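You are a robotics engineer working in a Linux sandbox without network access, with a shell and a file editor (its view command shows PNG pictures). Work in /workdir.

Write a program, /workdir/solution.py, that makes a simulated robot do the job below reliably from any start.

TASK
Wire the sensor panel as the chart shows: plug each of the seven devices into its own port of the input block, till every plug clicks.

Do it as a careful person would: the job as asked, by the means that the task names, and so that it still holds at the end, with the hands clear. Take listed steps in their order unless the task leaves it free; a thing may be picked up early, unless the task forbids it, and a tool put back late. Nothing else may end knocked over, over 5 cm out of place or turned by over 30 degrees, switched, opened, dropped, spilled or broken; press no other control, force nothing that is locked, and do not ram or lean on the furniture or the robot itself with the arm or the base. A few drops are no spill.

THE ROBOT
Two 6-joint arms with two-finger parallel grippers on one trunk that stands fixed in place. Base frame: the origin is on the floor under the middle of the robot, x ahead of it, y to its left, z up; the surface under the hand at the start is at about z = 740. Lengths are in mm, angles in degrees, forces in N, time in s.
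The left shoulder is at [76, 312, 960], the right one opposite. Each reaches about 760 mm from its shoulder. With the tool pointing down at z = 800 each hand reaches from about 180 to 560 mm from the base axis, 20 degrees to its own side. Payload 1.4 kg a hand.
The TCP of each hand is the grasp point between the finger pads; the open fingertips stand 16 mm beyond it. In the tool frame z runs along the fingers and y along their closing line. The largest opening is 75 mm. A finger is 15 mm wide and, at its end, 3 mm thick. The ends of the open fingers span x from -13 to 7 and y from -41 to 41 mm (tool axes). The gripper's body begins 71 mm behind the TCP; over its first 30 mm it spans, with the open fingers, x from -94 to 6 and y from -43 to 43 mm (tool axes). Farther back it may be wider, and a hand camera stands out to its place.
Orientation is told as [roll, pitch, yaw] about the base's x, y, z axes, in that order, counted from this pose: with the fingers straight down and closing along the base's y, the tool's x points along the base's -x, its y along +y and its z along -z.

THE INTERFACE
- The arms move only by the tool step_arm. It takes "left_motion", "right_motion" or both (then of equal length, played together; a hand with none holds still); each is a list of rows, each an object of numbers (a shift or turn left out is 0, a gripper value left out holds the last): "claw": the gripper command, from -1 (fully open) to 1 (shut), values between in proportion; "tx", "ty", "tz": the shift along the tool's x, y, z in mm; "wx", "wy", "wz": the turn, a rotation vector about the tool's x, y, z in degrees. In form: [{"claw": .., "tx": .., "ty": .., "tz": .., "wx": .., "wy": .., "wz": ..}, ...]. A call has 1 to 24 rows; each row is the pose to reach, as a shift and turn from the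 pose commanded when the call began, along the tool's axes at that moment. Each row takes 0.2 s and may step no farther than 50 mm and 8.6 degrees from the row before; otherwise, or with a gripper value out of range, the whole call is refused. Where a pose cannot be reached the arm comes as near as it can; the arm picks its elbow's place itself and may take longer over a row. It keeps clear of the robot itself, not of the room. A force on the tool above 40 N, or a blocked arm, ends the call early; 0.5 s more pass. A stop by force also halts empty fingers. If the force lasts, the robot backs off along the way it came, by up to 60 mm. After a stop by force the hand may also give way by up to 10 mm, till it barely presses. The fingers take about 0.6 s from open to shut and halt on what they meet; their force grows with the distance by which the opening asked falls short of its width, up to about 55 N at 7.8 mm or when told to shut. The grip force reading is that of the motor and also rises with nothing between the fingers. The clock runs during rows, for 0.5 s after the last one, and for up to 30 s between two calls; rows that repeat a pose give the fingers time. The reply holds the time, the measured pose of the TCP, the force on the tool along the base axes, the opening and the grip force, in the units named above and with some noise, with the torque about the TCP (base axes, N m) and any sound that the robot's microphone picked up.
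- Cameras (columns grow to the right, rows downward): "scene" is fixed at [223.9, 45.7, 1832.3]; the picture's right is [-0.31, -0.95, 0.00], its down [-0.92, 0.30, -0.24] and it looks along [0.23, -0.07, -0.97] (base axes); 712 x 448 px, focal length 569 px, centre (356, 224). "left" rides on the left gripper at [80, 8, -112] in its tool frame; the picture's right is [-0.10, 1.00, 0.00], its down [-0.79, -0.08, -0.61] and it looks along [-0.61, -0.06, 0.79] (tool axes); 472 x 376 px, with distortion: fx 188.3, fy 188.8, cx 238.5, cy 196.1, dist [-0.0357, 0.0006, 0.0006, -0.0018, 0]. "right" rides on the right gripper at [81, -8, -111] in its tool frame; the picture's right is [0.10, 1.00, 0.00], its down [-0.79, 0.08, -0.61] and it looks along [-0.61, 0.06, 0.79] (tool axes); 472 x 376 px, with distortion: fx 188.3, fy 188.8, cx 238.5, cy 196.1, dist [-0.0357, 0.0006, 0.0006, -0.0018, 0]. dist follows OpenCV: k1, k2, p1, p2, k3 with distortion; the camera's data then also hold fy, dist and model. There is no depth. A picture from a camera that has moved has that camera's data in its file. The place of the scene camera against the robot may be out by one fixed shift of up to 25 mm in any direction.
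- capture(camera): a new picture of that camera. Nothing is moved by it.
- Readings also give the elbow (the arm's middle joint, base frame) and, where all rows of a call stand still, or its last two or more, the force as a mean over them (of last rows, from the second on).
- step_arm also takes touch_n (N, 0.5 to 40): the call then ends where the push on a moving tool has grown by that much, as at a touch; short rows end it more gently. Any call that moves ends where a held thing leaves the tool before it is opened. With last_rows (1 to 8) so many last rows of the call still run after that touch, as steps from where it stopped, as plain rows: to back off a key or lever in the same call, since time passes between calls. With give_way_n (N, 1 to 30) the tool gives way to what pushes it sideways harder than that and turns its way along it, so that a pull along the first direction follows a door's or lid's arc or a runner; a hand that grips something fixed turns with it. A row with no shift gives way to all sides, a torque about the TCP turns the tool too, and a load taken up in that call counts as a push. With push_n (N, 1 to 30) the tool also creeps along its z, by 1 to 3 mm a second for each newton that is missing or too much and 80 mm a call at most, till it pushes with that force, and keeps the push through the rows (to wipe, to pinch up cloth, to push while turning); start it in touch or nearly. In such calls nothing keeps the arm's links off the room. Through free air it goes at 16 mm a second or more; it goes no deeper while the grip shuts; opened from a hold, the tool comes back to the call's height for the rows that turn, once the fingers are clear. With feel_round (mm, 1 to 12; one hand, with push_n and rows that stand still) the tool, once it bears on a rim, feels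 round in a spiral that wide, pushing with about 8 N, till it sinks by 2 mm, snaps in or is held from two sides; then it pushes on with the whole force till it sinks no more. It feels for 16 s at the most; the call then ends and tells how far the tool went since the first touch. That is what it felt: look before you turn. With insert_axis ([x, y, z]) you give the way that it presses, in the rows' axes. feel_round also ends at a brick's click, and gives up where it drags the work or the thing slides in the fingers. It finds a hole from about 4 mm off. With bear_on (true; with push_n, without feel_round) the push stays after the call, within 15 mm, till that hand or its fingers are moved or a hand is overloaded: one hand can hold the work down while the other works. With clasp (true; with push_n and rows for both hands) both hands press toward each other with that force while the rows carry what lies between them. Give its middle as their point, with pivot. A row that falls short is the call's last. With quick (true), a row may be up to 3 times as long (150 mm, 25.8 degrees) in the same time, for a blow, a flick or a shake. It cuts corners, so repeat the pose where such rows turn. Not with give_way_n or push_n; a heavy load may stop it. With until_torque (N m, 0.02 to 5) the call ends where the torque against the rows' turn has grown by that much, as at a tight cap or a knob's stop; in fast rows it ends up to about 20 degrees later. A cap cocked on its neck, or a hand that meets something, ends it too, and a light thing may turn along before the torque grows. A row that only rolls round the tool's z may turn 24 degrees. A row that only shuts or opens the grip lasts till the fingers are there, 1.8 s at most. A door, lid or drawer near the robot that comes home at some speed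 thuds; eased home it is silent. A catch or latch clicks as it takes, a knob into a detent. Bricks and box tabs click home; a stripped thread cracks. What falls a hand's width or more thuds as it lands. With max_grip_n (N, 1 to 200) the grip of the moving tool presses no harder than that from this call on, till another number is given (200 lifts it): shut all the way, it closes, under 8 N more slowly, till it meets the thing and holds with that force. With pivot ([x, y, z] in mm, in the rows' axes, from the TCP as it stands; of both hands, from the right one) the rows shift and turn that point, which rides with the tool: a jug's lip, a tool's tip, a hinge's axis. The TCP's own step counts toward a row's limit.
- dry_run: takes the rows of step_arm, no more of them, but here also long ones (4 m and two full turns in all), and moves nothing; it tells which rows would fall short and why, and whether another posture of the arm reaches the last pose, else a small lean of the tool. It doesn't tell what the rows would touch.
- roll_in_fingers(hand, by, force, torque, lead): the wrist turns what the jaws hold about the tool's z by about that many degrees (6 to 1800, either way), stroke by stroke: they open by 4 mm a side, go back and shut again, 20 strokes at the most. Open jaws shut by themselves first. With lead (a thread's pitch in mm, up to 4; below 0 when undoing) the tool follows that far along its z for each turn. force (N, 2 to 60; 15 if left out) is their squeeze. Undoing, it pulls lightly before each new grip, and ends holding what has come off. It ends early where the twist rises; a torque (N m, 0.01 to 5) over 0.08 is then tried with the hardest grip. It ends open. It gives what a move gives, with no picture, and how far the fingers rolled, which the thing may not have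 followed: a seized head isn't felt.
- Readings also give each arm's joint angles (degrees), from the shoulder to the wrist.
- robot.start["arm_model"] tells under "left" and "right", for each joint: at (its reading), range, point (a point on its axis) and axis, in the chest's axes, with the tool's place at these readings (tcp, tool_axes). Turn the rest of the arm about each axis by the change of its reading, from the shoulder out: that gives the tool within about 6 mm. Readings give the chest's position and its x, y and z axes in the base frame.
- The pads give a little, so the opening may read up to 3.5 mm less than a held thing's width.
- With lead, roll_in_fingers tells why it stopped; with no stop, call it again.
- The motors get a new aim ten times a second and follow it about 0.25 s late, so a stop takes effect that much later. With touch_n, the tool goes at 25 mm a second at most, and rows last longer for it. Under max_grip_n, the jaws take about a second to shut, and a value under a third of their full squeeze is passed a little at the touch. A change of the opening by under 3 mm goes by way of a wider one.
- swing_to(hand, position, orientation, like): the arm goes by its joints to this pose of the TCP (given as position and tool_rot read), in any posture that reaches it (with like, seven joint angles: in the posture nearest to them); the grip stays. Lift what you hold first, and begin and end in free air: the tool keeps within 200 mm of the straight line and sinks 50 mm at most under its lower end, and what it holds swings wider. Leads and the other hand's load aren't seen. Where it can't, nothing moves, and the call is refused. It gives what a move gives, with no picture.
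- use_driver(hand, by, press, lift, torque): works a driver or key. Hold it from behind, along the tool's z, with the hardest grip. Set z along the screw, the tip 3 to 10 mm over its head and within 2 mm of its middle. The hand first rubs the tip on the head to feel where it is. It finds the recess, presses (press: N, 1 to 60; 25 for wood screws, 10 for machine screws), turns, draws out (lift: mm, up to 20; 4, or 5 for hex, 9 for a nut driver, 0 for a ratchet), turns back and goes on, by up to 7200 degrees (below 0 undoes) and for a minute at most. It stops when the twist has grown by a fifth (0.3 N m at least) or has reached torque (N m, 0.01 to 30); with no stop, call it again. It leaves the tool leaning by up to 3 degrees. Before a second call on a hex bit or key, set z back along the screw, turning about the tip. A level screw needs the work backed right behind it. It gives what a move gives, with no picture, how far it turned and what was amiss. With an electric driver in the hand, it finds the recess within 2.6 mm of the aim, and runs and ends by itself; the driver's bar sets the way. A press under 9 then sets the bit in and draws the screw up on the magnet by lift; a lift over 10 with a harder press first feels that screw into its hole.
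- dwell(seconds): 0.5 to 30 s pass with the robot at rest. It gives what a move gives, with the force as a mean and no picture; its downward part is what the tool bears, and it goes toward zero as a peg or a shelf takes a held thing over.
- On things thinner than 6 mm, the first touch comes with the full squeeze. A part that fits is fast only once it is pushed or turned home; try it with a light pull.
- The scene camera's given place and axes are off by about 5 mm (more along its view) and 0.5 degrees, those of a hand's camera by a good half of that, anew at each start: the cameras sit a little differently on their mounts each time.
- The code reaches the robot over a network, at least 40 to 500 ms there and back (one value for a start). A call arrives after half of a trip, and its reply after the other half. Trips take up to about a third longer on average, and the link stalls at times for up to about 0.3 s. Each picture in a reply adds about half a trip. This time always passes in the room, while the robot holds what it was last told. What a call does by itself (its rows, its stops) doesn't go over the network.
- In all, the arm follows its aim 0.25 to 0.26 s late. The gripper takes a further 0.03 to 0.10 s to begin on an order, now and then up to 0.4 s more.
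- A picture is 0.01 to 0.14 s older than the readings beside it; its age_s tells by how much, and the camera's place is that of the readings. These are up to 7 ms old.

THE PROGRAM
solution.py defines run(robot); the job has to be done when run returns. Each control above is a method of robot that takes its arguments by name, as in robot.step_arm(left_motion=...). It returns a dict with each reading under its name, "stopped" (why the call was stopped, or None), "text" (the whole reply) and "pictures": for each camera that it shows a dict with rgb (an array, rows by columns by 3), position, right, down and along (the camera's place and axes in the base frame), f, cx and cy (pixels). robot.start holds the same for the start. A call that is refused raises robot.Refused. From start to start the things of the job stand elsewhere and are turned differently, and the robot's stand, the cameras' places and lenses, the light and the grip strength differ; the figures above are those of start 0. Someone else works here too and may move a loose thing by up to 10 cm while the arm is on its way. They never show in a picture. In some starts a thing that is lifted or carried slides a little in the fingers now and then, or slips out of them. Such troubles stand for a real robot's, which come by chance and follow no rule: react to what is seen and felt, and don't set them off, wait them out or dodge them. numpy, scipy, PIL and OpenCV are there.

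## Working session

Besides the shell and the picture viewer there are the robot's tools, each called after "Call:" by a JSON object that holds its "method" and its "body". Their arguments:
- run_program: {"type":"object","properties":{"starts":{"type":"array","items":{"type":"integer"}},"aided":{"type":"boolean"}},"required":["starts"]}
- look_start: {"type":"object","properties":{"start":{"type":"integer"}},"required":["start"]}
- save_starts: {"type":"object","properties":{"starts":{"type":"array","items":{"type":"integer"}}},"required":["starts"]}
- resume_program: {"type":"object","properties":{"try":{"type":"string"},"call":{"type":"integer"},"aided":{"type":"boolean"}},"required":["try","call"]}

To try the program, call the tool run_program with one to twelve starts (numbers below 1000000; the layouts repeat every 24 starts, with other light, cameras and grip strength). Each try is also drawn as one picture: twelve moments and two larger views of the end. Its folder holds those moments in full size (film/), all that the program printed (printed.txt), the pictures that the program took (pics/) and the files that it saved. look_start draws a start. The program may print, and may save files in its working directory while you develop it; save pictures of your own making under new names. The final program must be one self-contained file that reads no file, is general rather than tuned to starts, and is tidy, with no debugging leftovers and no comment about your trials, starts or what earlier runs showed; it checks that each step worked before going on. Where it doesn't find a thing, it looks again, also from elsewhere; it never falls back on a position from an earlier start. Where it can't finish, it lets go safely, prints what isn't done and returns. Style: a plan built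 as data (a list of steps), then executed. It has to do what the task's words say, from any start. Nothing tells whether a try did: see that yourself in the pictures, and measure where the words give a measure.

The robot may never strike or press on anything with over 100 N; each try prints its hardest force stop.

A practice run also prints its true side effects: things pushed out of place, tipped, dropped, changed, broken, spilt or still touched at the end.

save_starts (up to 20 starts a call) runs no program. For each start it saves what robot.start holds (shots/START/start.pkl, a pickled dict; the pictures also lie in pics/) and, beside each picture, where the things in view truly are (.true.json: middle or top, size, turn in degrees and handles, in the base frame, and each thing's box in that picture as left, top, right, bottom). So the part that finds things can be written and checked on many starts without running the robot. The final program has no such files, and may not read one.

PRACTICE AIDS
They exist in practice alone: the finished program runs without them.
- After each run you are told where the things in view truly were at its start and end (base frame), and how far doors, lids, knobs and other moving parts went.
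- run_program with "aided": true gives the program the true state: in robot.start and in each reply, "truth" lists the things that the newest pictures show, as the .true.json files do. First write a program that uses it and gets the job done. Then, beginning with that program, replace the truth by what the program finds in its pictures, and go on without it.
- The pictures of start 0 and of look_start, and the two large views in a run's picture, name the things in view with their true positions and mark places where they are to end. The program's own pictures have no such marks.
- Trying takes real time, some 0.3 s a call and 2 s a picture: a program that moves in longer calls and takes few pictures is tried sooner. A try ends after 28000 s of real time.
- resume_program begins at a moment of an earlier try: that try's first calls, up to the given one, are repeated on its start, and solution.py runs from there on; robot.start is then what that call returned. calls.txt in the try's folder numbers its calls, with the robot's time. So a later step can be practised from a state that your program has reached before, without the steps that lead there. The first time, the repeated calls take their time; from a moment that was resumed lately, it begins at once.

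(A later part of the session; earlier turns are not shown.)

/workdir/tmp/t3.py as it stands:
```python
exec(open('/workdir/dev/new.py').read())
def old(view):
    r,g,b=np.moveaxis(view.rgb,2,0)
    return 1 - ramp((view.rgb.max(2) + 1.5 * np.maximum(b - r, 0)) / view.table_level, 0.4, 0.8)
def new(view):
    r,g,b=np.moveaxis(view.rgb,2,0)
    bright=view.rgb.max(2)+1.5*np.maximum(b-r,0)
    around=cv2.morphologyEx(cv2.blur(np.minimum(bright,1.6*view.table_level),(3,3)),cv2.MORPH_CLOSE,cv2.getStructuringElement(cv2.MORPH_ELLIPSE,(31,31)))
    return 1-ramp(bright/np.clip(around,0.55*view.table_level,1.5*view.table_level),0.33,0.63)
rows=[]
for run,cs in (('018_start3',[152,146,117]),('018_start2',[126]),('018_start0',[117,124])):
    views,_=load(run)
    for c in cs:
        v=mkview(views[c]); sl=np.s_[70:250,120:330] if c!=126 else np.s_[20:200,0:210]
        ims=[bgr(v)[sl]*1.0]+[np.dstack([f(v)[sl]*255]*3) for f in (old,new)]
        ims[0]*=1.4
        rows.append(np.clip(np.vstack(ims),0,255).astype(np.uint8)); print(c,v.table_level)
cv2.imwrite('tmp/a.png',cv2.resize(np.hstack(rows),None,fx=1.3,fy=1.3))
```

Call:
{"method": "run_program", "body": {"starts": [1,4,5,7,8,9,10,11,12,18,20,22], "aided": true}}

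```text
start 1: the program ran to its end; ended at 1544 s after 717 calls; force stops 0; side effects: none; picture: runs/029_start1/film.png
truly, at the start (base frame, mm): green lead middle [622.0, 382.0, 748.0]; green plug middle [630.0, 297.0, 748.0], turned -158.0 degrees; green plug middle [605.0, 287.0, 748.0], turned 160.0 degrees; yellow lead middle [504.0, 354.0, 743.0]; yellow plug middle [514.0, 257.0, 748.0], turned -1.0 degrees; yellow plug middle [473.0, 264.0, 748.0], turned -6.0 degrees; yellow lead middle [303.0, 200.0, 760.0]; yellow plug middle [343.0, 131.0, 748.0], turned 20.0 degrees; yellow plug middle [303.0, 119.0, 748.0], turned 20.0 degrees; yellow lead middle [358.0, 319.0, 743.0]; yellow plug middle [367.0, 223.0, 748.0], turned -5.0 degrees; yellow plug middle [325.0, 228.0, 748.0], turned -5.0 degrees; black lead middle [590.0, -404.0, 743.0]; black plug middle [608.0, -309.0, 748.0], turned 4.0 degrees; black plug middle [566.0, -310.0, 748.0], turned 4.0 degrees; yellow lead middle [488.0, -337.0, 743.0]
truly, at the end (base frame, mm): green lead middle [548.0, 81.0, 808.0]; green plug middle [548.0, 112.0, 792.0], turned -6.0 degrees; green plug middle [547.0, 6.0, 792.0], turned -122.0 degrees; yellow lead middle [457.0, 32.0, 811.0]; yellow plug middle [451.0, 113.0, 792.0], turned -171.0 degrees; yellow plug middle [499.0, 6.0, 792.0], turned 128.0 degrees; yellow lead middle [398.0, 83.0, 825.0]; yellow plug middle [403.0, 113.0, 792.0], turned 160.0 degrees; yellow plug middle [404.0, 7.0, 792.0], turned -124.0 degrees; yellow lead middle [496.0, 78.0, 828.0]; yellow plug middle [499.0, 112.0, 792.0], turned 137.0 degrees; yellow plug middle [451.0, 6.0, 792.0], turned -169.0 degrees; black lead middle [549.0, -113.0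, 809.0]; black plug middle [548.0, -37.0, 792.0], turned -133.0 degrees; black plug middle [547.0, -143.0, 792.0], turned 41.0 degrees; yellow lead middle [509.0, -92.0, 829.0]

start 4: the program ran to its end; ended at 1411 s after 674 calls; force stops 0; side effects: none; picture: runs/029_start4/film.png
truly, at the start (base frame, mm): green lead middle [522.0, 220.0, 743.0]; green plug middle [575.0, 139.0, 748.0], turned 23.0 degrees; green plug middle [535.0, 124.0, 748.0], turned 23.0 degrees; yellow lead middle [450.0, 239.0, 743.0]; yellow plug middle [477.0, 147.0, 748.0], turned 6.0 degrees; yellow plug middle [435.0, 144.0, 748.0], turned 6.0 degrees; yellow lead middle [360.0, 206.0, 743.0]; yellow plug middle [380.0, 111.0, 748.0], turned 1.0 degrees; yellow plug middle [338.0, 112.0, 748.0], turned 1.0 degrees; yellow lead middle [253.0, 223.0, 743.0]; yellow plug middle [271.0, 128.0, 748.0], turned 0.0 degrees; yellow plug middle [229.0, 129.0, 748.0], turned 0.0 degrees; black lead middle [575.0, -422.0, 743.0]; black plug middle [550.0, -329.0, 748.0], turned 30.0 degrees; black plug middle [513.0, -348.0, 748.0], turned 30.0 degrees; yellow lead middle [441.0, -457.0, 743.0]
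truly, at the end (base frame, mm): green lead middle [502.0, -20.0, 809.0]; green plug middle [498.0, 13.0, 792.0], turned -179.0 degrees; green plug middle [497.0, -93.0, 792.0], turned 119.0 degrees; yellow lead middle [458.0, -43.0, 822.0]; yellow plug middle [401.0, 13.0, 792.0], turned -170.0 degrees; yellow plug middle [449.0, -94.0, 792.0], turned 136.0 degrees; yellow lead middle [444.0, -25.0, 831.0]; yellow plug middle [449.0, 13.0, 792.0], turned 137.0 degrees; yellow plug middle [401.0, -94.0, 792.0], turned 129.0 degrees; yellow lead middle [386.0, -44.0, 851.0]; yellow plug middle [353.0, 13.0, 792.0], turned 171.0 degrees; yellow plug middle [353.0, -94.0, 792.0], turned 103.0 degrees; black lead middle [499.0, -212.0, 806.0]; black plug middle [498.0, -136.0, 792.0], turned -97.0 degrees; black plug middle [496.0, -243.0, 792.0], turned 38.0 degrees; yellow lead middle [418.0, -197.0, 834.0]

start 5: the program ran to its end; ended at 1851 s after 878 calls; force stops 0; side effects: none; picture: runs/029_start5/film.png
truly, at the start (base frame, mm): green lead middle [621.0, 361.0, 743.0]; green plug middle [631.0, 265.0, 748.0], turned -4.0 degrees; green plug middle [590.0, 269.0, 748.0], turned -4.0 degrees; yellow lead middle [476.0, 293.0, 743.0]; yellow plug middle [514.0, 204.0, 748.0], turned 13.0 degrees; yellow plug middle [473.0, 197.0, 748.0], turned 13.0 degrees; yellow lead middle [407.0, 327.0, 743.0]; yellow plug middle [428.0, 233.0, 748.0], turned 2.0 degrees; yellow plug middle [386.0, 233.0, 748.0], turned 2.0 degrees; yellow lead middle [345.0, 191.0, 743.0]; yellow plug middle [352.0, 95.0, 748.0], turned -6.0 degrees; yellow plug middle [310.0, 101.0, 748.0], turned -6.0 degrees; black lead middle [543.0, -357.0, 744.0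]; black plug middle [610.0, -290.0, 748.0], turned -31.0 degrees; black plug middle [576.0, -265.0, 748.0], turned -29.0 degrees; yellow lead middle [490.0, -357.0, 745.0]
truly, at the end (base frame, mm): green lead middle [588.0, 47.0, 825.0]; green plug middle [547.0, 6.0, 792.0], turned -57.0 degrees; green plug middle [547.0, 113.0, 792.0], turned 120.0 degrees; yellow lead middle [512.0, 70.0, 833.0]; yellow plug middle [451.0, 113.0, 792.0], turned -171.0 degrees; yellow plug middle [500.0, 6.0, 792.0], turned -171.0 degrees; yellow lead middle [442.0, 67.0, 869.0]; yellow plug middle [499.0, 112.0, 792.0], turned 49.0 degrees; yellow plug middle [451.0, 6.0, 791.0], turned 8.0 degrees; yellow lead middle [503.0, -91.0, 817.0]; yellow plug middle [451.0, -143.0, 792.0], turned -130.0 degrees; yellow plug middle [499.0, -36.0, 792.0], turned 57.0 degrees; black lead middle [556.0, -115.0, 814.0]; black plug middle [547.0, -143.0, 792.0], turned 53.0 degrees; black plug middle [548.0, -36.0, 792.0], turned 112.0 degrees; yellow lead middle [503.0, -428.0, 749.0]
Not done: plug_in BIN C 5
Not done: plug_in 5 BIN C

start 7: the program ran to its end; ended at 1716 s after 819 calls; force stops 0; side effects: none; picture: runs/029_start7/film.png
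truly, at the start (base frame, mm): green lead middle [586.0, 391.0, 743.0]; green plug middle [627.0, 304.0, 748.0], turned 17.0 degrees; green plug middle [587.0, 293.0, 748.0], turned 13.0 degrees; yellow lead middle [518.0, 362.0, 743.0]; yellow plug middle [539.0, 267.0, 748.0], turned 3.0 degrees; yellow plug middle [497.0, 268.0, 748.0], turned 1.0 degrees; yellow lead middle [416.0, 406.0, 743.0]; yellow plug middle [433.0, 311.0, 748.0], turned 0.0 degrees; yellow plug middle [391.0, 313.0, 748.0], turned 0.0 degrees; yellow lead middle [293.0, 322.0, 743.0]; yellow plug middle [323.0, 230.0, 748.0], turned 7.0 degrees; yellow plug middle [281.0, 226.0, 748.0], turned 7.0 degrees; black lead middle [559.0, -253.0, 743.0]; black plug middle [628.0, -185.0, 748.0], turned -31.0 degrees; black plug middle [592.0, -163.0, 748.0], turned -31.0 degrees; yellow lead middle [491.0, -334.0, 743.0]
truly, at the end (base frame, mm): green lead middle [581.0, 122.0, 835.0]; green plug middle [547.0, 56.0, 792.0], turned -57.0 degrees; green plug middle [547.0, 163.0, 792.0], turned -177.0 degrees; yellow lead middle [511.0, 110.0, 823.0]; yellow plug middle [451.0, 163.0, 792.0], turned -170.0 degrees; yellow plug middle [499.0, 56.0, 792.0], turned -165.0 degrees; yellow lead middle [476.0, 136.0, 825.0]; yellow plug middle [499.0, 162.0, 792.0], turned 138.0 degrees; yellow plug middle [451.0, 56.0, 792.0], turned -172.0 degrees; yellow lead middle [412.0, 136.0, 817.0]; yellow plug middle [403.0, 163.0, 792.0], turned -170.0 degrees; yellow plug middle [403.0, 56.0, 792.0], turned 128.0 degrees; black lead middle [545.0, -55.0, 812.0]; black plug middle [548.0, 13.0, 792.0], turned -121.0 degrees; black plug middle [547.0, -93.0, 792.0], turned 53.0 degrees; yellow lead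 middle [433.0, -48.0, 809.0]

start 8: the program ran to its end; ended at 1688 s after 816 calls; force stops 0; side effects: none; picture: runs/029_start8/film.png
truly, at the start (base frame, mm): green lead middle [623.0, 395.0, 743.0]; green plug middle [638.0, 300.0, 748.0], turned -1.0 degrees; green plug middle [596.0, 303.0, 748.0], turned -1.0 degrees; yellow lead middle [545.0, 370.0, 743.0]; yellow plug middle [541.0, 274.0, 748.0], turned -13.0 degrees; yellow plug middle [500.0, 284.0, 748.0], turned -13.0 degrees; yellow lead middle [306.0, 270.0, 743.0]; yellow plug middle [353.0, 185.0, 748.0], turned 18.0 degrees; yellow plug middle [313.0, 173.0, 748.0], turned 18.0 degrees; yellow lead middle [292.0, 384.0, 743.0]; yellow plug middle [348.0, 304.0, 748.0], turned 24.0 degrees; yellow plug middle [309.0, 289.0, 748.0], turned 21.0 degrees; black lead middle [689.0, -315.0, 743.0]; black plug middle [668.0, -221.0, 748.0], turned 27.0 degrees; black plug middle [630.0, -238.0, 748.0], turned 27.0 degrees; yellow lead middle [491.0, -307.0, 743.0]
truly, at the end (base frame, mm): green lead middle [560.0, 133.0, 782.0]; green plug middle [547.0, 163.0, 792.0], turned -174.0 degrees; yellow lead middle [509.0, 119.0, 839.0]; yellow plug middle [451.0, 163.0, 792.0], turned -170.0 degrees; yellow plug middle [499.0, 56.0, 792.0], turned 133.0 degrees; yellow lead middle [470.0, 134.0, 817.0]; yellow plug middle [499.0, 162.0, 792.0], turned 142.0 degrees; yellow plug middle [450.0, 57.0, 792.0], turned 129.0 degrees; yellow lead middle [439.0, 112.0, 853.0]; yellow plug middle [403.0, 56.0, 792.0], turned 72.0 degrees; yellow plug middle [402.0, 163.0, 792.0], turned -180.0 degrees; black lead middle [580.0, -41.0, 856.0]; black plug middle [547.0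, -93.0, 792.0], turned 20.0 degrees; black plug middle [547.0, 14.0, 792.0], turned 106.0 degrees; yellow lead middle [511.0, -39.0, 825.0]; yellow plug middle [451.0, -92.0, 792.0], turned 51.0 degrees
Not done: plug_in NET NETWORK

start 9: the program ran to its end; ended at 1439 s after 687 calls; force stops 0; side effects: none; picture: runs/029_start9/film.png
truly, at the start (base frame, mm): green lead middle [595.0, 346.0, 743.0]; green plug middle [611.0, 251.0, 748.0], turned -1.0 degrees; green plug middle [570.0, 254.0, 748.0], turned -1.0 degrees; yellow lead middle [507.0, 307.0, 743.0]; yellow plug middle [516.0, 211.0, 748.0], turned -5.0 degrees; yellow plug middle [474.0, 216.0, 748.0], turned -5.0 degrees; yellow lead middle [348.0, 233.0, 743.0]; yellow plug middle [343.0, 148.0, 748.0], turned 5.0 degrees; yellow plug middle [301.0, 146.0, 748.0], turned 5.0 degrees; yellow lead middle [337.0, 379.0, 743.0]; yellow plug middle [339.0, 283.0, 748.0], turned -9.0 degrees; yellow plug middle [298.0, 291.0, 748.0], turned -9.0 degrees; black lead middle [555.0, -333.0, 744.0]; black plug middle [618.0, -261.0, 748.0], turned -28.0 degrees; black plug middle [582.0, -240.0, 748.0], turned -25.0 degrees; yellow lead middle [493.0, -357.0, 745.0]
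truly, at the end (base frame, mm): green lead middle [551.0, 82.0, 809.0]; green plug middle [548.0, 6.0, 792.0], turned -1.0 degrees; green plug middle [548.0, 113.0, 792.0], turned -173.0 degrees; yellow lead middle [509.0, 69.0, 837.0]; yellow plug middle [451.0, 113.0, 792.0], turned -171.0 degrees; yellow plug middle [499.0, 6.0, 792.0], turned 137.0 degrees; yellow lead middle [466.0, 76.0, 817.0]; yellow plug middle [499.0, 112.0, 792.0], turned 131.0 degrees; yellow plug middle [451.0, 6.0, 792.0], turned 10.0 degrees; yellow lead middle [411.0, 86.0, 816.0]; yellow plug middle [403.0, 113.0, 792.0], turned -170.0 degrees; yellow plug middle [403.0, 6.0, 792.0], turned 138.0 degrees; black lead middle [553.0, -114.0, 812.0]; black plug middle [547.0, -143.0, 792.0], turned 49.0 degrees; black plug middle [548.0, -36.0, 792.0], turned 125.0 degrees; yellow lead middle [455.0, -110.0, 819.0]

start 10: the program ran to its end; ended at 2017 s after 895 calls; force stops 0; side effects: none; picture: runs/029_start10/film.png
truly, at the start (base frame, mm): green lead middle [682.0, 439.0, 743.0]; green plug middle [663.0, 344.0, 748.0], turned -21.0 degrees; green plug middle [625.0, 361.0, 748.0], turned -21.0 degrees; yellow lead middle [494.0, 401.0, 743.0]; yellow plug middle [512.0, 306.0, 748.0], turned 0.0 degrees; yellow plug middle [470.0, 308.0, 748.0], turned 0.0 degrees; yellow lead middle [410.0, 440.0, 743.0]; yellow plug middle [428.0, 346.0, 748.0], turned 0.0 degrees; yellow plug middle [386.0, 347.0, 748.0], turned 0.0 degrees; yellow lead middle [347.0, 344.0, 743.0]; yellow plug middle [349.0, 248.0, 748.0], turned -9.0 degrees; yellow plug middle [308.0, 256.0, 748.0], turned -9.0 degrees; black lead middle [602.0, -257.0, 743.0];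 black plug middle [599.0, -160.0, 748.0], turned 16.0 degrees; black plug middle [558.0, -170.0, 748.0], turned 16.0 degrees; yellow lead middle [491.0, -257.0, 743.0]
truly, at the end (base frame, mm): green lead middle [562.0, 188.0, 828.0]; green plug middle [547.0, 213.0, 792.0], turned -176.0 degrees; green plug middle [548.0, 106.0, 792.0], turned 167.0 degrees; yellow lead middle [510.0, 167.0, 834.0]; yellow plug middle [451.0, 213.0, 792.0], turned -157.0 degrees; yellow plug middle [499.0, 106.0, 792.0], turned 129.0 degrees; yellow lead middle [504.0, 235.0, 789.0]; yellow plug middle [499.0, 212.0, 792.0], turned 133.0 degrees; yellow plug middle [455.0, 366.0, 750.0], turned 30.0 degrees; yellow lead middle [437.0, 152.0, 815.0]; yellow plug middle [402.0, 106.0, 792.0], turned -54.0 degrees; yellow plug middle [403.0, 213.0, 792.0], turned 127.0 degrees; black lead middle [549.0, -10.0, 804.0]; black plug middle [548.0, 63.0, 792.0], turned -72.0 degrees; black plug middle [547.0, -43.0, 792.0], turned 39.0 degrees; yellow lead middle [510.0, 2.0, 834.0]
Not done: plug_in 3 BIN A

start 11: the program ran to its end; ended at 2368 s after 1164 calls; force stops 1, the hardest at 40 N; side effects: none; picture: runs/029_start11/film.png
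truly, at the start (base frame, mm): green lead middle [604.0, 364.0, 743.0]; green plug middle [630.0, 271.0, 748.0], turned 5.0 degrees; green plug middle [588.0, 269.0, 748.0], turned 5.0 degrees; yellow lead middle [525.0, 294.0, 743.0]; yellow plug middle [515.0, 198.0, 748.0], turned -17.0 degrees; yellow plug middle [475.0, 212.0, 748.0], turned -17.0 degrees; yellow lead middle [407.0, 327.0, 743.0]; yellow plug middle [428.0, 233.0, 748.0], turned 2.0 degrees; yellow plug middle [386.0, 233.0, 748.0], turned 2.0 degrees; yellow lead middle [296.0, 271.0, 743.0]; yellow plug middle [339.0, 184.0, 748.0], turned 16.0 degrees; yellow plug middle [298.0, 174.0, 748.0], turned 16.0 degrees; black lead middle [576.0, -399.0, 743.0]; black plug middle [616.0, -312.0, 748.0], turned -10.0 degrees; black plug middle [575.0, -303.0, 748.0], turned -10.0 degrees; yellow lead middle [491.0, -357.0, 743.0]
truly, at the end (base frame, mm): green lead middle [547.0, 78.0, 804.0]; green plug middle [548.0, 6.0, 792.0], turned -35.0 degrees; green plug middle [548.0, 112.0, 792.0], turned -171.0 degrees; yellow lead middle [497.0, 52.0, 781.0]; yellow plug middle [532.0, 62.0, 763.0], turned -18.0 degrees; yellow plug middle [525.0, 177.0, 754.0], turned -126.0 degrees; yellow lead middle [452.0, 21.0, 832.0]; yellow plug middle [499.0, 6.0, 792.0], turned -16.0 degrees; yellow plug middle [451.0, 112.0, 793.0], turned -172.0 degrees; yellow lead middle [402.0, 96.0, 809.0]; yellow plug middle [404.0, 7.0, 792.0], turned -114.0 degrees; yellow plug middle [404.0, 113.0, 792.0], turned -140.0 degrees; black lead middle [534.0, -105.0, 808.0]; black plug middle [548.0, -36.0, 792.0], turned -131.0 degrees; black plug middle [546.0, -143.0, 792.0], turned 50.0 degrees; yellow lead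 middle [508.0, -99.0, 833.0]
Not done: plug_in 3 BIN A

start 12: the program ran to its end; ended at 1698 s after 717 calls; force stops 0; side effects: none; picture: runs/029_start12/film.png
truly, at the start (base frame, mm): green lead middle [583.0, 303.0, 743.0]; green plug middle [599.0, 208.0, 748.0], turned -1.0 degrees; green plug middle [557.0, 210.0, 748.0], turned -1.0 degrees; yellow lead middle [449.0, 359.0, 743.0]; yellow plug middle [515.0, 288.0, 748.0], turned 32.0 degrees; yellow plug middle [479.0, 267.0, 748.0], turned 32.0 degrees; yellow lead middle [366.0, 225.0, 752.0]; yellow plug middle [352.0, 129.0, 748.0], turned -19.0 degrees; yellow plug middle [317.0, 148.0, 748.0], turned -25.0 degrees; yellow lead middle [380.0, 317.0, 743.0]; yellow plug middle [394.0, 221.0, 748.0], turned -2.0 degrees; yellow plug middle [352.0, 224.0, 748.0], turned -2.0 degrees; black lead middle [666.0, -361.0, 743.0]; black plug middle [632.0, -271.0, 748.0], turned 36.0 degrees; black plug middle [597.0, -294.0, 748.0], turned 36.0 degrees; yellow lead middle [482.0, -359.0, 743.0]
truly, at the end (base frame, mm): green lead middle [551.0, 82.0, 809.0]; green plug middle [548.0, 6.0, 792.0], turned 8.0 degrees; green plug middle [547.0, 113.0, 792.0], turned -179.0 degrees; yellow lead middle [404.0, 82.0, 803.0]; yellow plug middle [403.0, 6.0, 792.0], turned -16.0 degrees; yellow plug middle [403.0, 113.0, 792.0], turned -165.0 degrees; yellow lead middle [466.0, 76.0, 815.0]; yellow plug middle [451.0, 6.0, 792.0], turned -50.0 degrees; yellow plug middle [499.0, 112.0, 792.0], turned 132.0 degrees; yellow lead middle [508.0, 67.0, 844.0]; yellow plug middle [451.0, 113.0, 792.0], turned -169.0 degrees; yellow plug middle [499.0, 6.0, 792.0], turned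 129.0 degrees; black lead middle [584.0, -89.0, 849.0]; black plug middle [548.0, -143.0, 792.0], turned 52.0 degrees; black plug middle [547.0, -36.0, 792.0], turned 123.0 degrees; yellow lead middle [510.0, -97.0, 832.0]

start 18: the program ran to its end; ended at 1561 s after 754 calls; force stops 0; side effects: none; picture: runs/029_start18/film.png
truly, at the start (base frame, mm): green lead middle [522.0, 235.0, 743.0]; green plug middle [560.0, 147.0, 748.0], turned 13.0 degrees; green plug middle [519.0, 139.0, 748.0], turned 13.0 degrees; yellow lead middle [438.0, 237.0, 743.0]; yellow plug middle [470.0, 146.0, 748.0], turned 8.0 degrees; yellow plug middle [428.0, 141.0, 748.0], turned 8.0 degrees; yellow lead middle [361.0, 224.0, 743.0]; yellow plug middle [384.0, 130.0, 748.0], turned 3.0 degrees; yellow plug middle [342.0, 129.0, 748.0], turned 3.0 degrees; yellow lead middle [249.0, 217.0, 743.0]; yellow plug middle [286.0, 128.0, 748.0], turned 12.0 degrees; yellow plug middle [245.0, 121.0, 748.0], turned 12.0 degrees; black lead middle [534.0, -437.0, 743.0]; black plug middle [567.0, -346.0, 748.0], turned -6.0 degrees; black plug middle [526.0, -340.0, 748.0], turned -6.0 degrees; yellow lead middle [441.0, -457.0, 743.0]
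truly, at the end (base frame, mm): green lead middle [513.0, -17.0, 828.0]; green plug middle [498.0, 12.0, 792.0], turned -179.0 degrees; green plug middle [498.0, -94.0, 792.0], turned 121.0 degrees; yellow lead middle [420.0, -78.0, 836.0]; yellow plug middle [401.0, 12.0, 792.0], turned -173.0 degrees; yellow plug middle [449.0, -94.0, 792.0], turned 137.0 degrees; yellow lead middle [422.0, -17.0, 821.0]; yellow plug middle [449.0, 12.0, 792.0], turned 136.0 degrees; yellow plug middle [401.0, -94.0, 792.0], turned 118.0 degrees; yellow lead middle [388.0, -42.0, 838.0]; yellow plug middle [353.0, 13.0, 792.0], turned 180.0 degrees; yellow plug middle [353.0, -94.0, 792.0], turned 100.0 degrees; black lead middle [501.0, -213.0, 810.0]; black plug middle [498.0, -137.0, 792.0], turned -134.0 degrees; black plug middle [497.0, -243.0, 792.0], turned 49.0 degrees; yellow lead middle [459.0, -198.0, 829.0]

start 20: the program ran to its end; ended at 2188 s after 1008 calls; force stops 0; side effects: none; picture: runs/029_start20/film.png
truly, at the start (base frame, mm): green lead middle [616.0, 221.0, 743.0]; green plug middle [635.0, 127.0, 748.0], turned 1.0 degrees; green plug middle [593.0, 128.0, 748.0], turned 1.0 degrees; yellow lead middle [516.0, 308.0, 743.0]; yellow plug middle [527.0, 213.0, 748.0], turned -4.0 degrees; yellow plug middle [485.0, 217.0, 748.0], turned -4.0 degrees; yellow lead middle [298.0, 197.0, 743.0]; yellow plug middle [320.0, 103.0, 748.0], turned 3.0 degrees; yellow plug middle [278.0, 103.0, 748.0], turned 3.0 degrees; yellow lead middle [302.0, 322.0, 743.0]; yellow plug middle [351.0, 239.0, 748.0], turned 20.0 degrees; yellow plug middle [311.0, 226.0, 748.0], turned 18.0 degrees; black lead middle [568.0, -424.0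, 743.0]; black plug middle [622.0, -344.0, 748.0], turned -19.0 degrees; black plug middle [583.0, -328.0, 748.0], turned -19.0 degrees; yellow lead middle [484.0, -428.0, 743.0]
truly, at the end (base frame, mm): green lead middle [551.0, 32.0, 809.0]; green plug middle [548.0, -43.0, 792.0], turned 6.0 degrees; green plug middle [548.0, 63.0, 792.0], turned -171.0 degrees; yellow lead middle [510.0, 15.0, 827.0]; yellow plug middle [451.0, 63.0, 792.0], turned -171.0 degrees; yellow plug middle [499.0, -44.0, 792.0], turned 130.0 degrees; yellow lead middle [412.0, 36.0, 818.0]; yellow plug middle [403.0, 63.0, 792.0], turned -170.0 degrees; yellow plug middle [403.0, -44.0, 792.0], turned 133.0 degrees; yellow lead middle [492.0, 26.0, 833.0]; yellow plug middle [499.0, 63.0, 792.0], turned 138.0 degrees; yellow plug middle [450.0, -44.0, 792.0], turned 128.0 degrees; black lead middle [550.0, -143.0, 817.0]; black plug middle [547.0, -86.0, 792.0], turned -76.0 degrees; black plug middle [548.0, -191.0, 797.0], turned 49.0 degrees; yellow lead middle [509.0, -149.0, 834.0]

start 22: the program ran to its end; ended at 1474 s after 690 calls; force stops 0; side effects: none; picture: runs/029_start22/film.png
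truly, at the start (base frame, mm): green lead middle [565.0, 341.0, 743.0]; green plug middle [609.0, 255.0, 748.0], turned 17.0 degrees; green plug middle [569.0, 244.0, 748.0], turned 17.0 degrees; yellow lead middle [495.0, 325.0, 743.0]; yellow plug middle [516.0, 231.0, 748.0], turned 2.0 degrees; yellow plug middle [474.0, 231.0, 748.0], turned 2.0 degrees; yellow lead middle [339.0, 242.0, 743.0]; yellow plug middle [358.0, 147.0, 748.0], turned 1.0 degrees; yellow plug middle [316.0, 148.0, 748.0], turned 1.0 degrees; yellow lead middle [383.0, 318.0, 744.0]; yellow plug middle [393.0, 223.0, 748.0], turned -5.0 degrees; yellow plug middle [351.0, 227.0, 749.0], turned -9.0 degrees; black lead middle [663.0, -369.0, 743.0]; black plug middle [644.0, -274.0, 748.0], turned 26.0 degrees; black plug middle [606.0, -291.0, 748.0], turned 26.0 degrees; yellow lead middle [481.0, -374.0, 743.0]
truly, at the end (base frame, mm): green lead middle [581.0, 59.0, 842.0]; green plug middle [547.0, 113.0, 792.0], turned -179.0 degrees; green plug middle [547.0, 6.0, 792.0], turned 65.0 degrees; yellow lead middle [474.0, 73.0, 824.0]; yellow plug middle [499.0, 112.0, 792.0], turned -170.0 degrees; yellow plug middle [452.0, 6.0, 792.0], turned 34.0 degrees; yellow lead middle [410.0, 83.0, 807.0]; yellow plug middle [404.0, 6.0, 792.0], turned -54.0 degrees; yellow plug middle [403.0, 113.0, 792.0], turned -170.0 degrees; yellow lead middle [510.0, 62.0, 827.0]; yellow plug middle [451.0, 113.0, 792.0], turned -170.0 degrees; yellow plug middle [499.0, 6.0, 792.0], turned 140.0 degrees; black lead middle [555.0, -117.0, 814.0]; black plug middle [547.0, -143.0, 792.0], turned 50.0 degrees; black plug middle [547.0, -36.0, 792.0], turned 103.0 degrees; yellow lead middle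 [511.0, -98.0, 835.0]
```

```bash
cd /workdir && cp -r src tmp/src_029 && python3 dev/sum.py 029 bad
```

```text
== 029_start1 
NETWORK #33 g[100 15 0 20 34] z-2b34d-1s0 h14/-1 !!#43 unfit
NET #95 g[60 0 0 32] z4b30d5s1 h15/0 y-25#111(-1,1,-5)pCOK
24 V #175 g[69 8 -10 24] z8!!#181 a finger stands on something
24 V #194 g[100 0 0 32 34] z-1b34d4s-1 h14/0 !!#203 unfit
2 #373 g[72 0 0 32] z0b35d2s0 h14/1 y5#389(3,4,0)^(1,0,-4)u56COK
BIN A #421 g[59 0 0 32] z1b33d2s1 h14/0 y-75#440(3,6,0)^(-2,0,-5)COK
5 #551 g[57 0 10 32] !!#553 the plug is not where it was
NEST #602 g[59 0 0 32] z1b33d2s1 h14/0 <STOP#614>!!#614 the lead has slipped out of the fingers
NEST #626 g[59 0 0 32] z1b34d2s2 h14/0 y75#647(-1,-4,0)^(-2,-2,0)^(-1,0,-6)COK
   ok/setbacks [14, 5] calls 717
== 029_start10 Not done: plug_in 3 BIN A
NETWORK #30 g[120 0 -20 32 34] z-4b36d1s-1 h14/-10 !!#41 unfit
NETWORK #52 g[59 0 0 32] z-1b36d2s1 h15/0 y-30#74(1,0,-4)ppu50COK
NET #101 g[60 0 0 32] z2b30d7s3 h14/1 y-25#117(2,0,-3)ppu45COK
24 V #190 g[72 0 10 32] z2b32d2s2 h14/4 y25#205(13,0,-8)^(10,5,-4)^(3,0,-9)u64u56COK
VACUUM #319 g[59 0 0 32] z4b34d1s1 h14/1 y20#340(7,4,0)^(-1,0,-6)COK
2 #370 g[67 0 -10 32] z2b31d2s-1 h14/1 y20#387(7,6,-1)^(5,4,-1)^(7,6,-2)^(-1,-1,-7)u63u57pCOK
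BIN A #436 g[59 0 0 32] z1b34d2s-1 h14/0 y-80#458(-4,0,1)^(-8,-2,1)^(-1,-5,1)^(-5,-1,-1)^^!!#496 the plug does not go in
BIN A #508 g[63 0 0 24] z0b34d2s0 h14/0 y-80#529(-4,1,-1)^(-6,-1,0)^(-1,2,-2)^(-4,1,-2)ppu47pppCOK
3 !!#587 no plug can be taken
3 !!#597 no plug can be taken
3 !!#607 no plug can be taken
3 !!#617 no plug can be taken
3 !!#627 no plug can be taken
3 !!#637 no plug can be taken
3 !!#647 no plug can be taken
3 !!#657 no plug can be taken
BIN C #665 g[63 8 0 24] z-0b37d8s0 h14/0 y-20#681(5,0,-2)^(-6,0,-5)ppu15pppp^^!!#716 the plug does not go in
NEST #802 g[85 0 180 32 34] z1b34d-2s1 h14/1 !!#811 unfit
   ok/setbacks [13, 12] calls 895
== 029_start11 Not done: plug_in 3 BIN A
NETWORK #33 g[59 8 10 32] z1b36d-0s4 h14/1 y-30#55(-3,1,-6)pCOK
NET #77 g[65 0 0 32] z5b33d5s2 h14/-1 y-25#92(3,1,-6)u61u56ppu52COK
24 V #169 g[100 0 0 32 34] z1b33d3s-1 h14/2 !!#179 unfit
VACUUM #316 g[59 0 0 32] z3b36d1s1 h14/2 y20#336(-3,0,-5)pCOK
BIN A #393 g[59 0 0 32] z2b35d2s4 h14/1 y-75#414(-4,0,-5)ppu44pppp^^!!#439 the plug does not go in
BIN A #454 g[59 0 0 32] z2b36d2s2 h14/4 y-70#474(-3,1,-5)ppu47pppp^^!!#499 the plug does not go in
BIN A #513 g[59 0 0 32] z2b34d2s1 h14/3 y-75#533(-1,1,-4)ppu46pppp^^!!#558 the plug does not go in
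BIN A #573 g[59 0 0 32] z3b35d1s2 h14/1 y-75#593(-3,1,-4)ppu46ppCOK
3 #626 g[120 0 0 20 34] <STOP#629>!!#629 the plug is out of reach
3 #643 g[70 0 160 20 34] z29!!#651 a finger stands on something
3 #664 g[120 0 20 24 34] z26!!#672 a finger stands on something
3 #685 g[70 0 200 20 34] z26!!#694 a finger stands on something
3 #707 g[120 0 -20 20 34] z25!!#715 a finger stands on something
3 #728 g[70 -15 160 20 34] z30!!#736 a finger stands on something
3 #749 g[70 0 180 20 34] z29!!#757 a finger stands on something
3 #770 g[120 0 20 24 34] z26!!#778 a finger stands on something
BIN C #789 g[100 0 180 32 34] z1b35d-5s0 h14/-2 !!#798 unfit
BIN C #812 g[85 0 180 32 34] z1b34d-2s0 h15/-1 !!#821 unfit
BIN C #835 g[59 0 0 32] z4b30d0s-1 h14/2 h14/9 y-20#851(-5,0,-15)ppu46pppp^^!!#876 the plug does not go in
BIN C #889 g[85 0 180 32 34] z1b32d1s-1 h15/-1 !!#898 unfit
BIN C #911 g[85 0 0 32 34] z16!!#917 a finger stands on something
BIN C #929 g[120 0 0 20 34] z29!!#937 a finger stands on something
BIN C #948 g[73 0 0 32] !!#950 the plug is not where it was
5 #1001 g[59 0 0 32] z3b34d2s2 h14/3 y-20#1017(6,-3,0)^(3,-3,0)^(1,1,-6)COK
NEST #1053 g[59 0 0 32] z2b36d2s0 h14/0 y75#1074(-1,-3,1)^(-3,-2,0)^(1,0,-3)COK
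6 #1111 g[72 0 10 32] z2b34d2s-2 h14/2 y20#1129(4,-3,1)^(1,-2,0)^(-1,-1,-5)u57COK
   ok/setbacks [13, 19] calls 1164
== 029_start12 
SUPPLY #114 g[120 0 0 32 34] z-2b38d1s0 h14/-2 !!#124 unfit
SUPPLY #137 g[59 0 0 32] z1b38d2s0 h14/9 !!#146 unfit
BIN B #241 g[59 0 0 32] z2b33d2s0 h14/1 y0#264(6,-2,-1)^(-14,2,-11)ppu37pppp^^!!#297 the plug does not go in
1 #349 g[63 0 10 32] z0b36d2s-1 h14/0 y-20#364(6,-3,-1)^(-1,1,-6)COK
5 #592 g[63 -8 -10 32] z4b35d-2s-2 h14/3 y-20#607(-1,1,-5)pCOK
NEST #628 g[59 0 10 24] z3b34d2s0 h14/1 y75#650(0,-6,-1)^(-2,-4,-1)^(-1,0,-6)COK
   ok/setbacks [14, 3] calls 717
== 029_start18 
3 #385 g[72 0 0 32] z0b35d2s1 h14/1 y-30#403(5,-4,1)^(-1,0,-5)u58COK
BIN C #434 g[59 -8 0 32] z2b36d-1s1 h14/0 !!#449 the way to the socket is blocked
NEST #535 g[59 0 0 32] z4b34d1s-1 h14/1 y75#556(-7,1,0)^(-10,2,0)^(-3,2,0)^(-5,-1,0)^^!!#590 the plug does not go in
NEST #605 g[59 0 0 32] z2b34d2s0 h14/1 y75#624(-4,5,-4)^(-8,4,-4)ppu43pppp^!!#658 the plug does not go in
NEST #673 g[59 0 0 32] z2b32d2s1 h14/0 y75#692(-4,0,0)^(-9,0,0)^(0,-1,-3)COK
   ok/setbacks [14, 3] calls 754
== 029_start20 
NET #74 g[61 8 10 24] z11!!#80 a finger stands on something
NET #93 g[61 8 10 24] z10!!#99 a finger stands on something
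NET #112 g[100 15 0 32 34] z-1b33d2s-1 h14/-2 !!#122 unfit
24 V #222 g[67 8 0 24] z5b28d2s1 h17/0 h15/10 y25#240(-11,-1,-19)ppu48pppp^^!!#266 the plug does not go in
24 V #281 g[100 0 0 20 34] z-0b33d3s-1 h14/11 !!#290 unfit
24 V #305 g[72 8 -10 32] z1b34d-0s2 h14/-2 y25#321(2,0,-4)u45ppu45pppp^^!!#350 the plug does not go in
24 V #365 g[100 -15 180 32 34] !!#367 the plug is out of reach
24 V #380 g[100 0 0 24 110] z87b109d5s2 !!#388 unfit
24 V <STOP#390>#404 g[65 -8 0 32] z1b30d5s1 h14/10 y25#421(-2,-1,-8)ppu34pppp^^!!#447 the plug does not go in
24 V #462 g[72 8 0 32] z2b26d-1s-1 h17/0 !!#472 unfit
BIN A #684 g[59 0 0 32] z1b35d2s1 h14/1 y-75#704(0,6,-2)^(-1,3,0)^(4,7,-1)^(-1,0,-5)COK
NEST #861 g[63 0 0 32] z1b34d2s1 h14/0 y90#885(-3,2,0)^(-4,3,1)^(1,3,1)^(-2,2,0)^^!!#923 the plug does not go in
   ok/setbacks [14, 11] calls 1008
== 029_start22 
NETWORK #33 g[59 0 0 32] z-1b36d2s2 h14/0 y-30#54(0,0,-5)pCOK
SUPPLY #113 g[85 -15 -20 32 34] z0b35d-2s1 h14/4 !!#123 unfit
1 #253 g[63 8 0 32] z1b36d1s0 h14/1 y-20#267(7,-4,0)^(3,-4,0)^(1,0,-7)u57COK
BIN A #385 g[100 -15 0 32 34] z2b32d6s0 h14/1 y-70#406(8,-1,1)^(0,0,-3)u59COK
3 #440 g[85 0 20 32 34] z-1b37d3s0 h14/3 !!#450 unfit
BIN C #497 g[100 0 0 24 34] z-1b34d3s0 h14/7 !!#506 unfit
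NEST #601 g[59 0 0 32] z1b35d2s-2 h15/0 y75#622(-2,0,-1)^(-5,-4,-2)^(-1,0,-5)COK
   ok/setbacks [14, 3] calls 690
== 029_start4 
2 #313 g[63 0 0 32] z1b36d2s1 h14/0 y20#329(0,1,-5)ppu49COK
NEST #514 g[59 0 0 24] z2b36d2s0 h14/0 y75#534(-4,-1,0)^(-7,0,0)^(-2,3,0)^(-4,-1,0)^^!!#568 the plug does not go in
NEST #583 g[59 0 0 32] z1b36d2s-2 h0/-4 !!#593 the plug is not in the fingers
6 #643 g[63 0 0 32] z2b36d3s1 h14/1 y45#658(2,-1,-3)u52pCOK
   ok/setbacks [14, 2] calls 674
== 029_start5 Not done: plug_in BIN C 5; Not done: plug_in 5 BIN C
NETWORK #33 g[63 8 10 32] !!#36 the plug is not where it was
NETWORK #47 g[67 8 10 32] z-2b32d0s1 h14/0 y-35#68(0,0,-7)u64u55ppu58u48pppp^^!!#102 the plug does not go in
NET #157 g[61 0 0 32] z4b33d7s0 h14/0 y-25#173(-1,0,-7)ppu51COK
SUPPLY #202 g[59 0 0 32] z0b35d2s4 h14/1 y20#225(-1,0,-6)ppu50COK
24 V #255 g[100 0 0 32 34] z0b34d2s0 h14/1 !!#264 unfit
24 V #279 g[72 8 0 32] z14!!#285 a finger stands on something
1 #377 g[63 0 -10 32] z2b34d2s-2 h14/2 y-20#394(0,0,-7)p<STOP#401>COK
BIN A #491 g[59 0 0 24] z0b32d2s1 h14/0 y-90#512(-1,-4,-4)ppu48pppp^^!!#537 the plug does not go in
BIN A #552 g[59 0 0 32] z1b33d2s2 h14/0 y-75#572(2,5,-1)^(-2,5,0)^(4,6,-1)^(1,0,-5)COK
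BIN C !!#651 no plug can be taken
BIN C !!#662 no plug can be taken
BIN C !!#673 no plug can be taken
BIN C !!#684 no plug can be taken
BIN C !!#695 no plug can be taken
BIN C !!#706 no plug can be taken
BIN C !!#717 no plug can be taken
BIN C !!#728 no plug can be taken
NEST #740 g[59 0 0 32] z7!!#749 a finger stands on something
NEST #760 g[59 0 0 32] z3b32d1s-3 h14/3 h14/-5 y80#781(1,-2,-1)^(-1,-6,0)^(2,0,-3)pCOK
6 #819 g[72 -8 10 32] z2b40d-1s9 h14/4 !!#830 unfit
   ok/setbacks [12, 15] calls 878
== 029_start7 
NETWORK #33 g[59 0 0 32] z-2b36d3s1 h14/0 y-30#55(-1,0,-6)ppu48COK
SUPPLY #126 g[85 -15 20 32 34] z-1b37d-1s0 h14/-1 !!#137 unfit
SUPPLY #150 g[63 0 10 32] z1b36d2s-4 h14/1 y20#171(2,1,-7)ppu52COK
24 V #201 g[120 -15 0 20 34] !!#203 the plug is not where it was
5 #529 g[63 0 10 32] z2b34d2s0 h14/3 y-20#545(6,-3,0)^(3,-2,1)^(2,1,-6)u58COK
NEST #586 g[100 0 0 32 34] z-0b34d3s0 h14/0 !!#595 unfit
NEST #609 g[77 0 0 32] z0b35d2s0 h14/0 y80#628(0,-6,0)^(-10,-4,-5)ppu20pppp^^!!#664 the plug does not go in
NEST #679 g[59 0 0 32] z1b34d2s5 h14/2 y75#698(2,-5,-1)^(-4,-4,-1)^(2,0,-4)COK
6 #732 g[59 0 0 32] z1b36d2s6 h14/4 y20#749(-1,-2,-3)ppu12pppp^^!!#775 the plug does not go in
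   ok/setbacks [14, 5] calls 819
== 029_start8 Not done: plug_in NET NETWORK
NET #73 g[72 0 0 32] z-0b35d2s0 h14/1 y-25#87(3,1,-3)u62<STOP#95>u62u11ppu1pppp^^^!!#123 the plug does not go in
NET !!#136 no plug can be taken
NET !!#149 no plug can be taken
NET !!#162 no plug can be taken
NET !!#175 no plug can be taken
NET !!#188 no plug can be taken
NET !!#201 no plug can be taken
NET !!#214 no plug can be taken
SUPPLY #226 g[100 -15 0 24 34] z-0b36d-2s0 h14/-1 !!#237 unfit
SUPPLY #250 g[59 0 0 32] z3b32d2s0 h14/1 y-10#268(-4,-1,-5)pCOK
24 V #290 g[65 0 -10 32] z4b36d5s-1 h14/3 y25#306(8,-1,-1)^(7,-3,-2)^(2,-1,-7)u61u55COK
2 #474 g[63 0 0 32] z4b34d1s2 h14/1 y20#490(-2,-1,-8)ppu46COK
BIN A #519 g[63 0 0 32] z3b34d1s-1 h15/-1 y-70#540(3,5,1)^(-2,0,-4)COK
BIN C #603 g[100 0 180 20 34] z-1b33d-2s0 h14/0 !!#612 unfit
BIN C #626 g[63 -8 0 32] z1b33d-0s-2 h14/-1 y-20#648(-1,0,-5)ppu59u58u45COK
NEST #724 g[59 0 0 32] z3b33d1s-1 h14/0 y75#746(-1,-5,-1)^(-4,-3,0)^(-3,0,-5)COK
   ok/setbacks [13, 10] calls 816
== 029_start9 
24 V #162 g[77 0 0 32] z1b35d2s-1 h14/2 y25#177(-1,0,-10)u50ppu50pppp^^!!#206 the plug does not go in
3 #454 g[120 0 180 32 34] z-3b30d-1s2 h14/2 !!#464 unfit
NEST #593 g[85 15 180 24 34] z1b32d-0s-1 h14/-1 !!#602 unfit
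   ok/setbacks [14, 3] calls 687
```

```bash
cd /workdir && cat dev/t3.py; python3 dev/t3.py 029_start11 575 632 | cut -c1-230
```

```text
# t3.py RUN from to : trace with the truth lines put as errors
exec(open('/workdir/dev/tru.py').read().split("if __name__")[0])
run,a,b=sys.argv[1],int(sys.argv[2]),int(sys.argv[3]); ex=sys.argv[4] if len(sys.argv)>4 else 'look |follow|route cost|yaws|WATCH|survey|ties|choices|refit|settle|hang for|call step'
R=iter(rows(run)); line=''
for l in open(f'/workdir/runs/{run}/trace.txt'):
    m=re.match(r'#(\d+) t\d+ c\d+ +(.*)',l)
    if not m: continue
    c,t=int(m.group(1)),m.group(2)
    if t.startswith('TRUTH'):
        r=next(R); t=f"<{r['name']} e {r['e'][0]:.1f},{r['e'][1]:.1f},{r['e'][2]:.1f} t{r['tilt']:.0f} m{r['mytilt']:.0f}>" if np.abs(r['e']).max()<30 else '<>'
        if a<=c<=b: line+=' '+t
        continue
    if a<=c<=b and not re.search(ex,t):
        if line: print(line)
        line=f'#{c} '+re.sub(r'  +',' ',t).replace('[ ','[')[:260]
print(line)
#579 at grip, tool off [1.5 -1.3 3.1] tips 3.1
#579 held back 35.2 deep 1.4 side 1.5 lean 59 score 0.75 <lying e 2.4,1.3,-0.9 t91 m90>
#582 hold gap 14.5 slide 0.7 score 0.54 tip [31.4 0. 28.4] <hold e 2.0,-0.2,-0.9 t92 m90>
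#590 hold gap 14.5 slide -1.2 score 0.35 tip [30.4 0. 27.8] <hold e 2.8,-1.0,-0.1 t2 m180>
#593 before yaw -75.0 give 0.0 tip [-6.3 0.1 7.4] <before e 2.4,-2.4,-0.2 t2 m180>
#597 lowered tip [-2.8 0.6 -5.2] rim -0.8 <lowered e 3.5,-1.1,0.1 t3 m177>
#597 lean 53 surprise -8
#598 pressed 1 F [-9.0, 2.6, 20.5] tip [-1.5 2.3 -9.9] False <pressed e 4.4,-2.4,-2.3 t4 m177>
#600 pressed 6 F [-5.7, 4.4, 25.4] tip [-0.9 2. -11.4] False <pressed e 3.9,-2.1,-2.8 t2 m172>
#605 stood up, lean 46 tip [0. 0.9 -7.8] gap 15.3 <stood e 2.4,-0.5,-1.4 t2 m177>
#607 pressed 3 F [-4.8, 2.0, 22.8] tip [-2.4 1.9 -12.3] False <pressed e 3.9,-2.1,-3.8 t1 m176>
#609 pressed 9 F [-5.5, 4.7, 25.9] tip [-0.5 0.8 -13.5] False <pressed e 4.1,-0.8,-3.9 t6 m169>
#611 pressed 15 F [-5.7, 2.5, 25.4] tip [0.7 1.2 -14. ] True <pressed e 4.2,-1.6,-4.7 t12 m163>
#615 === STEP plug_in ['3', 'BIN A']
#626 seated {'NETWORK': 0.26, 'BIN A': 0.28, 'BIN B': 0.29, 'BIN C': -0.57, 'NET': 0.43, '1': 0.33, '3': -0.21, '5': -0.56} ['NETWORK', 'NET', 'SUPPLY', '24 V', 'BIN B', '1', 'VACUUM', '2', 'BIN A']
#626 chosen [120. 0. 0. 20. 34.]
#629 SETBACK 3 the plug is out of reach
#631 call swing_to left F [0.4, 0.4, 0.2] gap 31.7 {'hand': 'left'} []
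```

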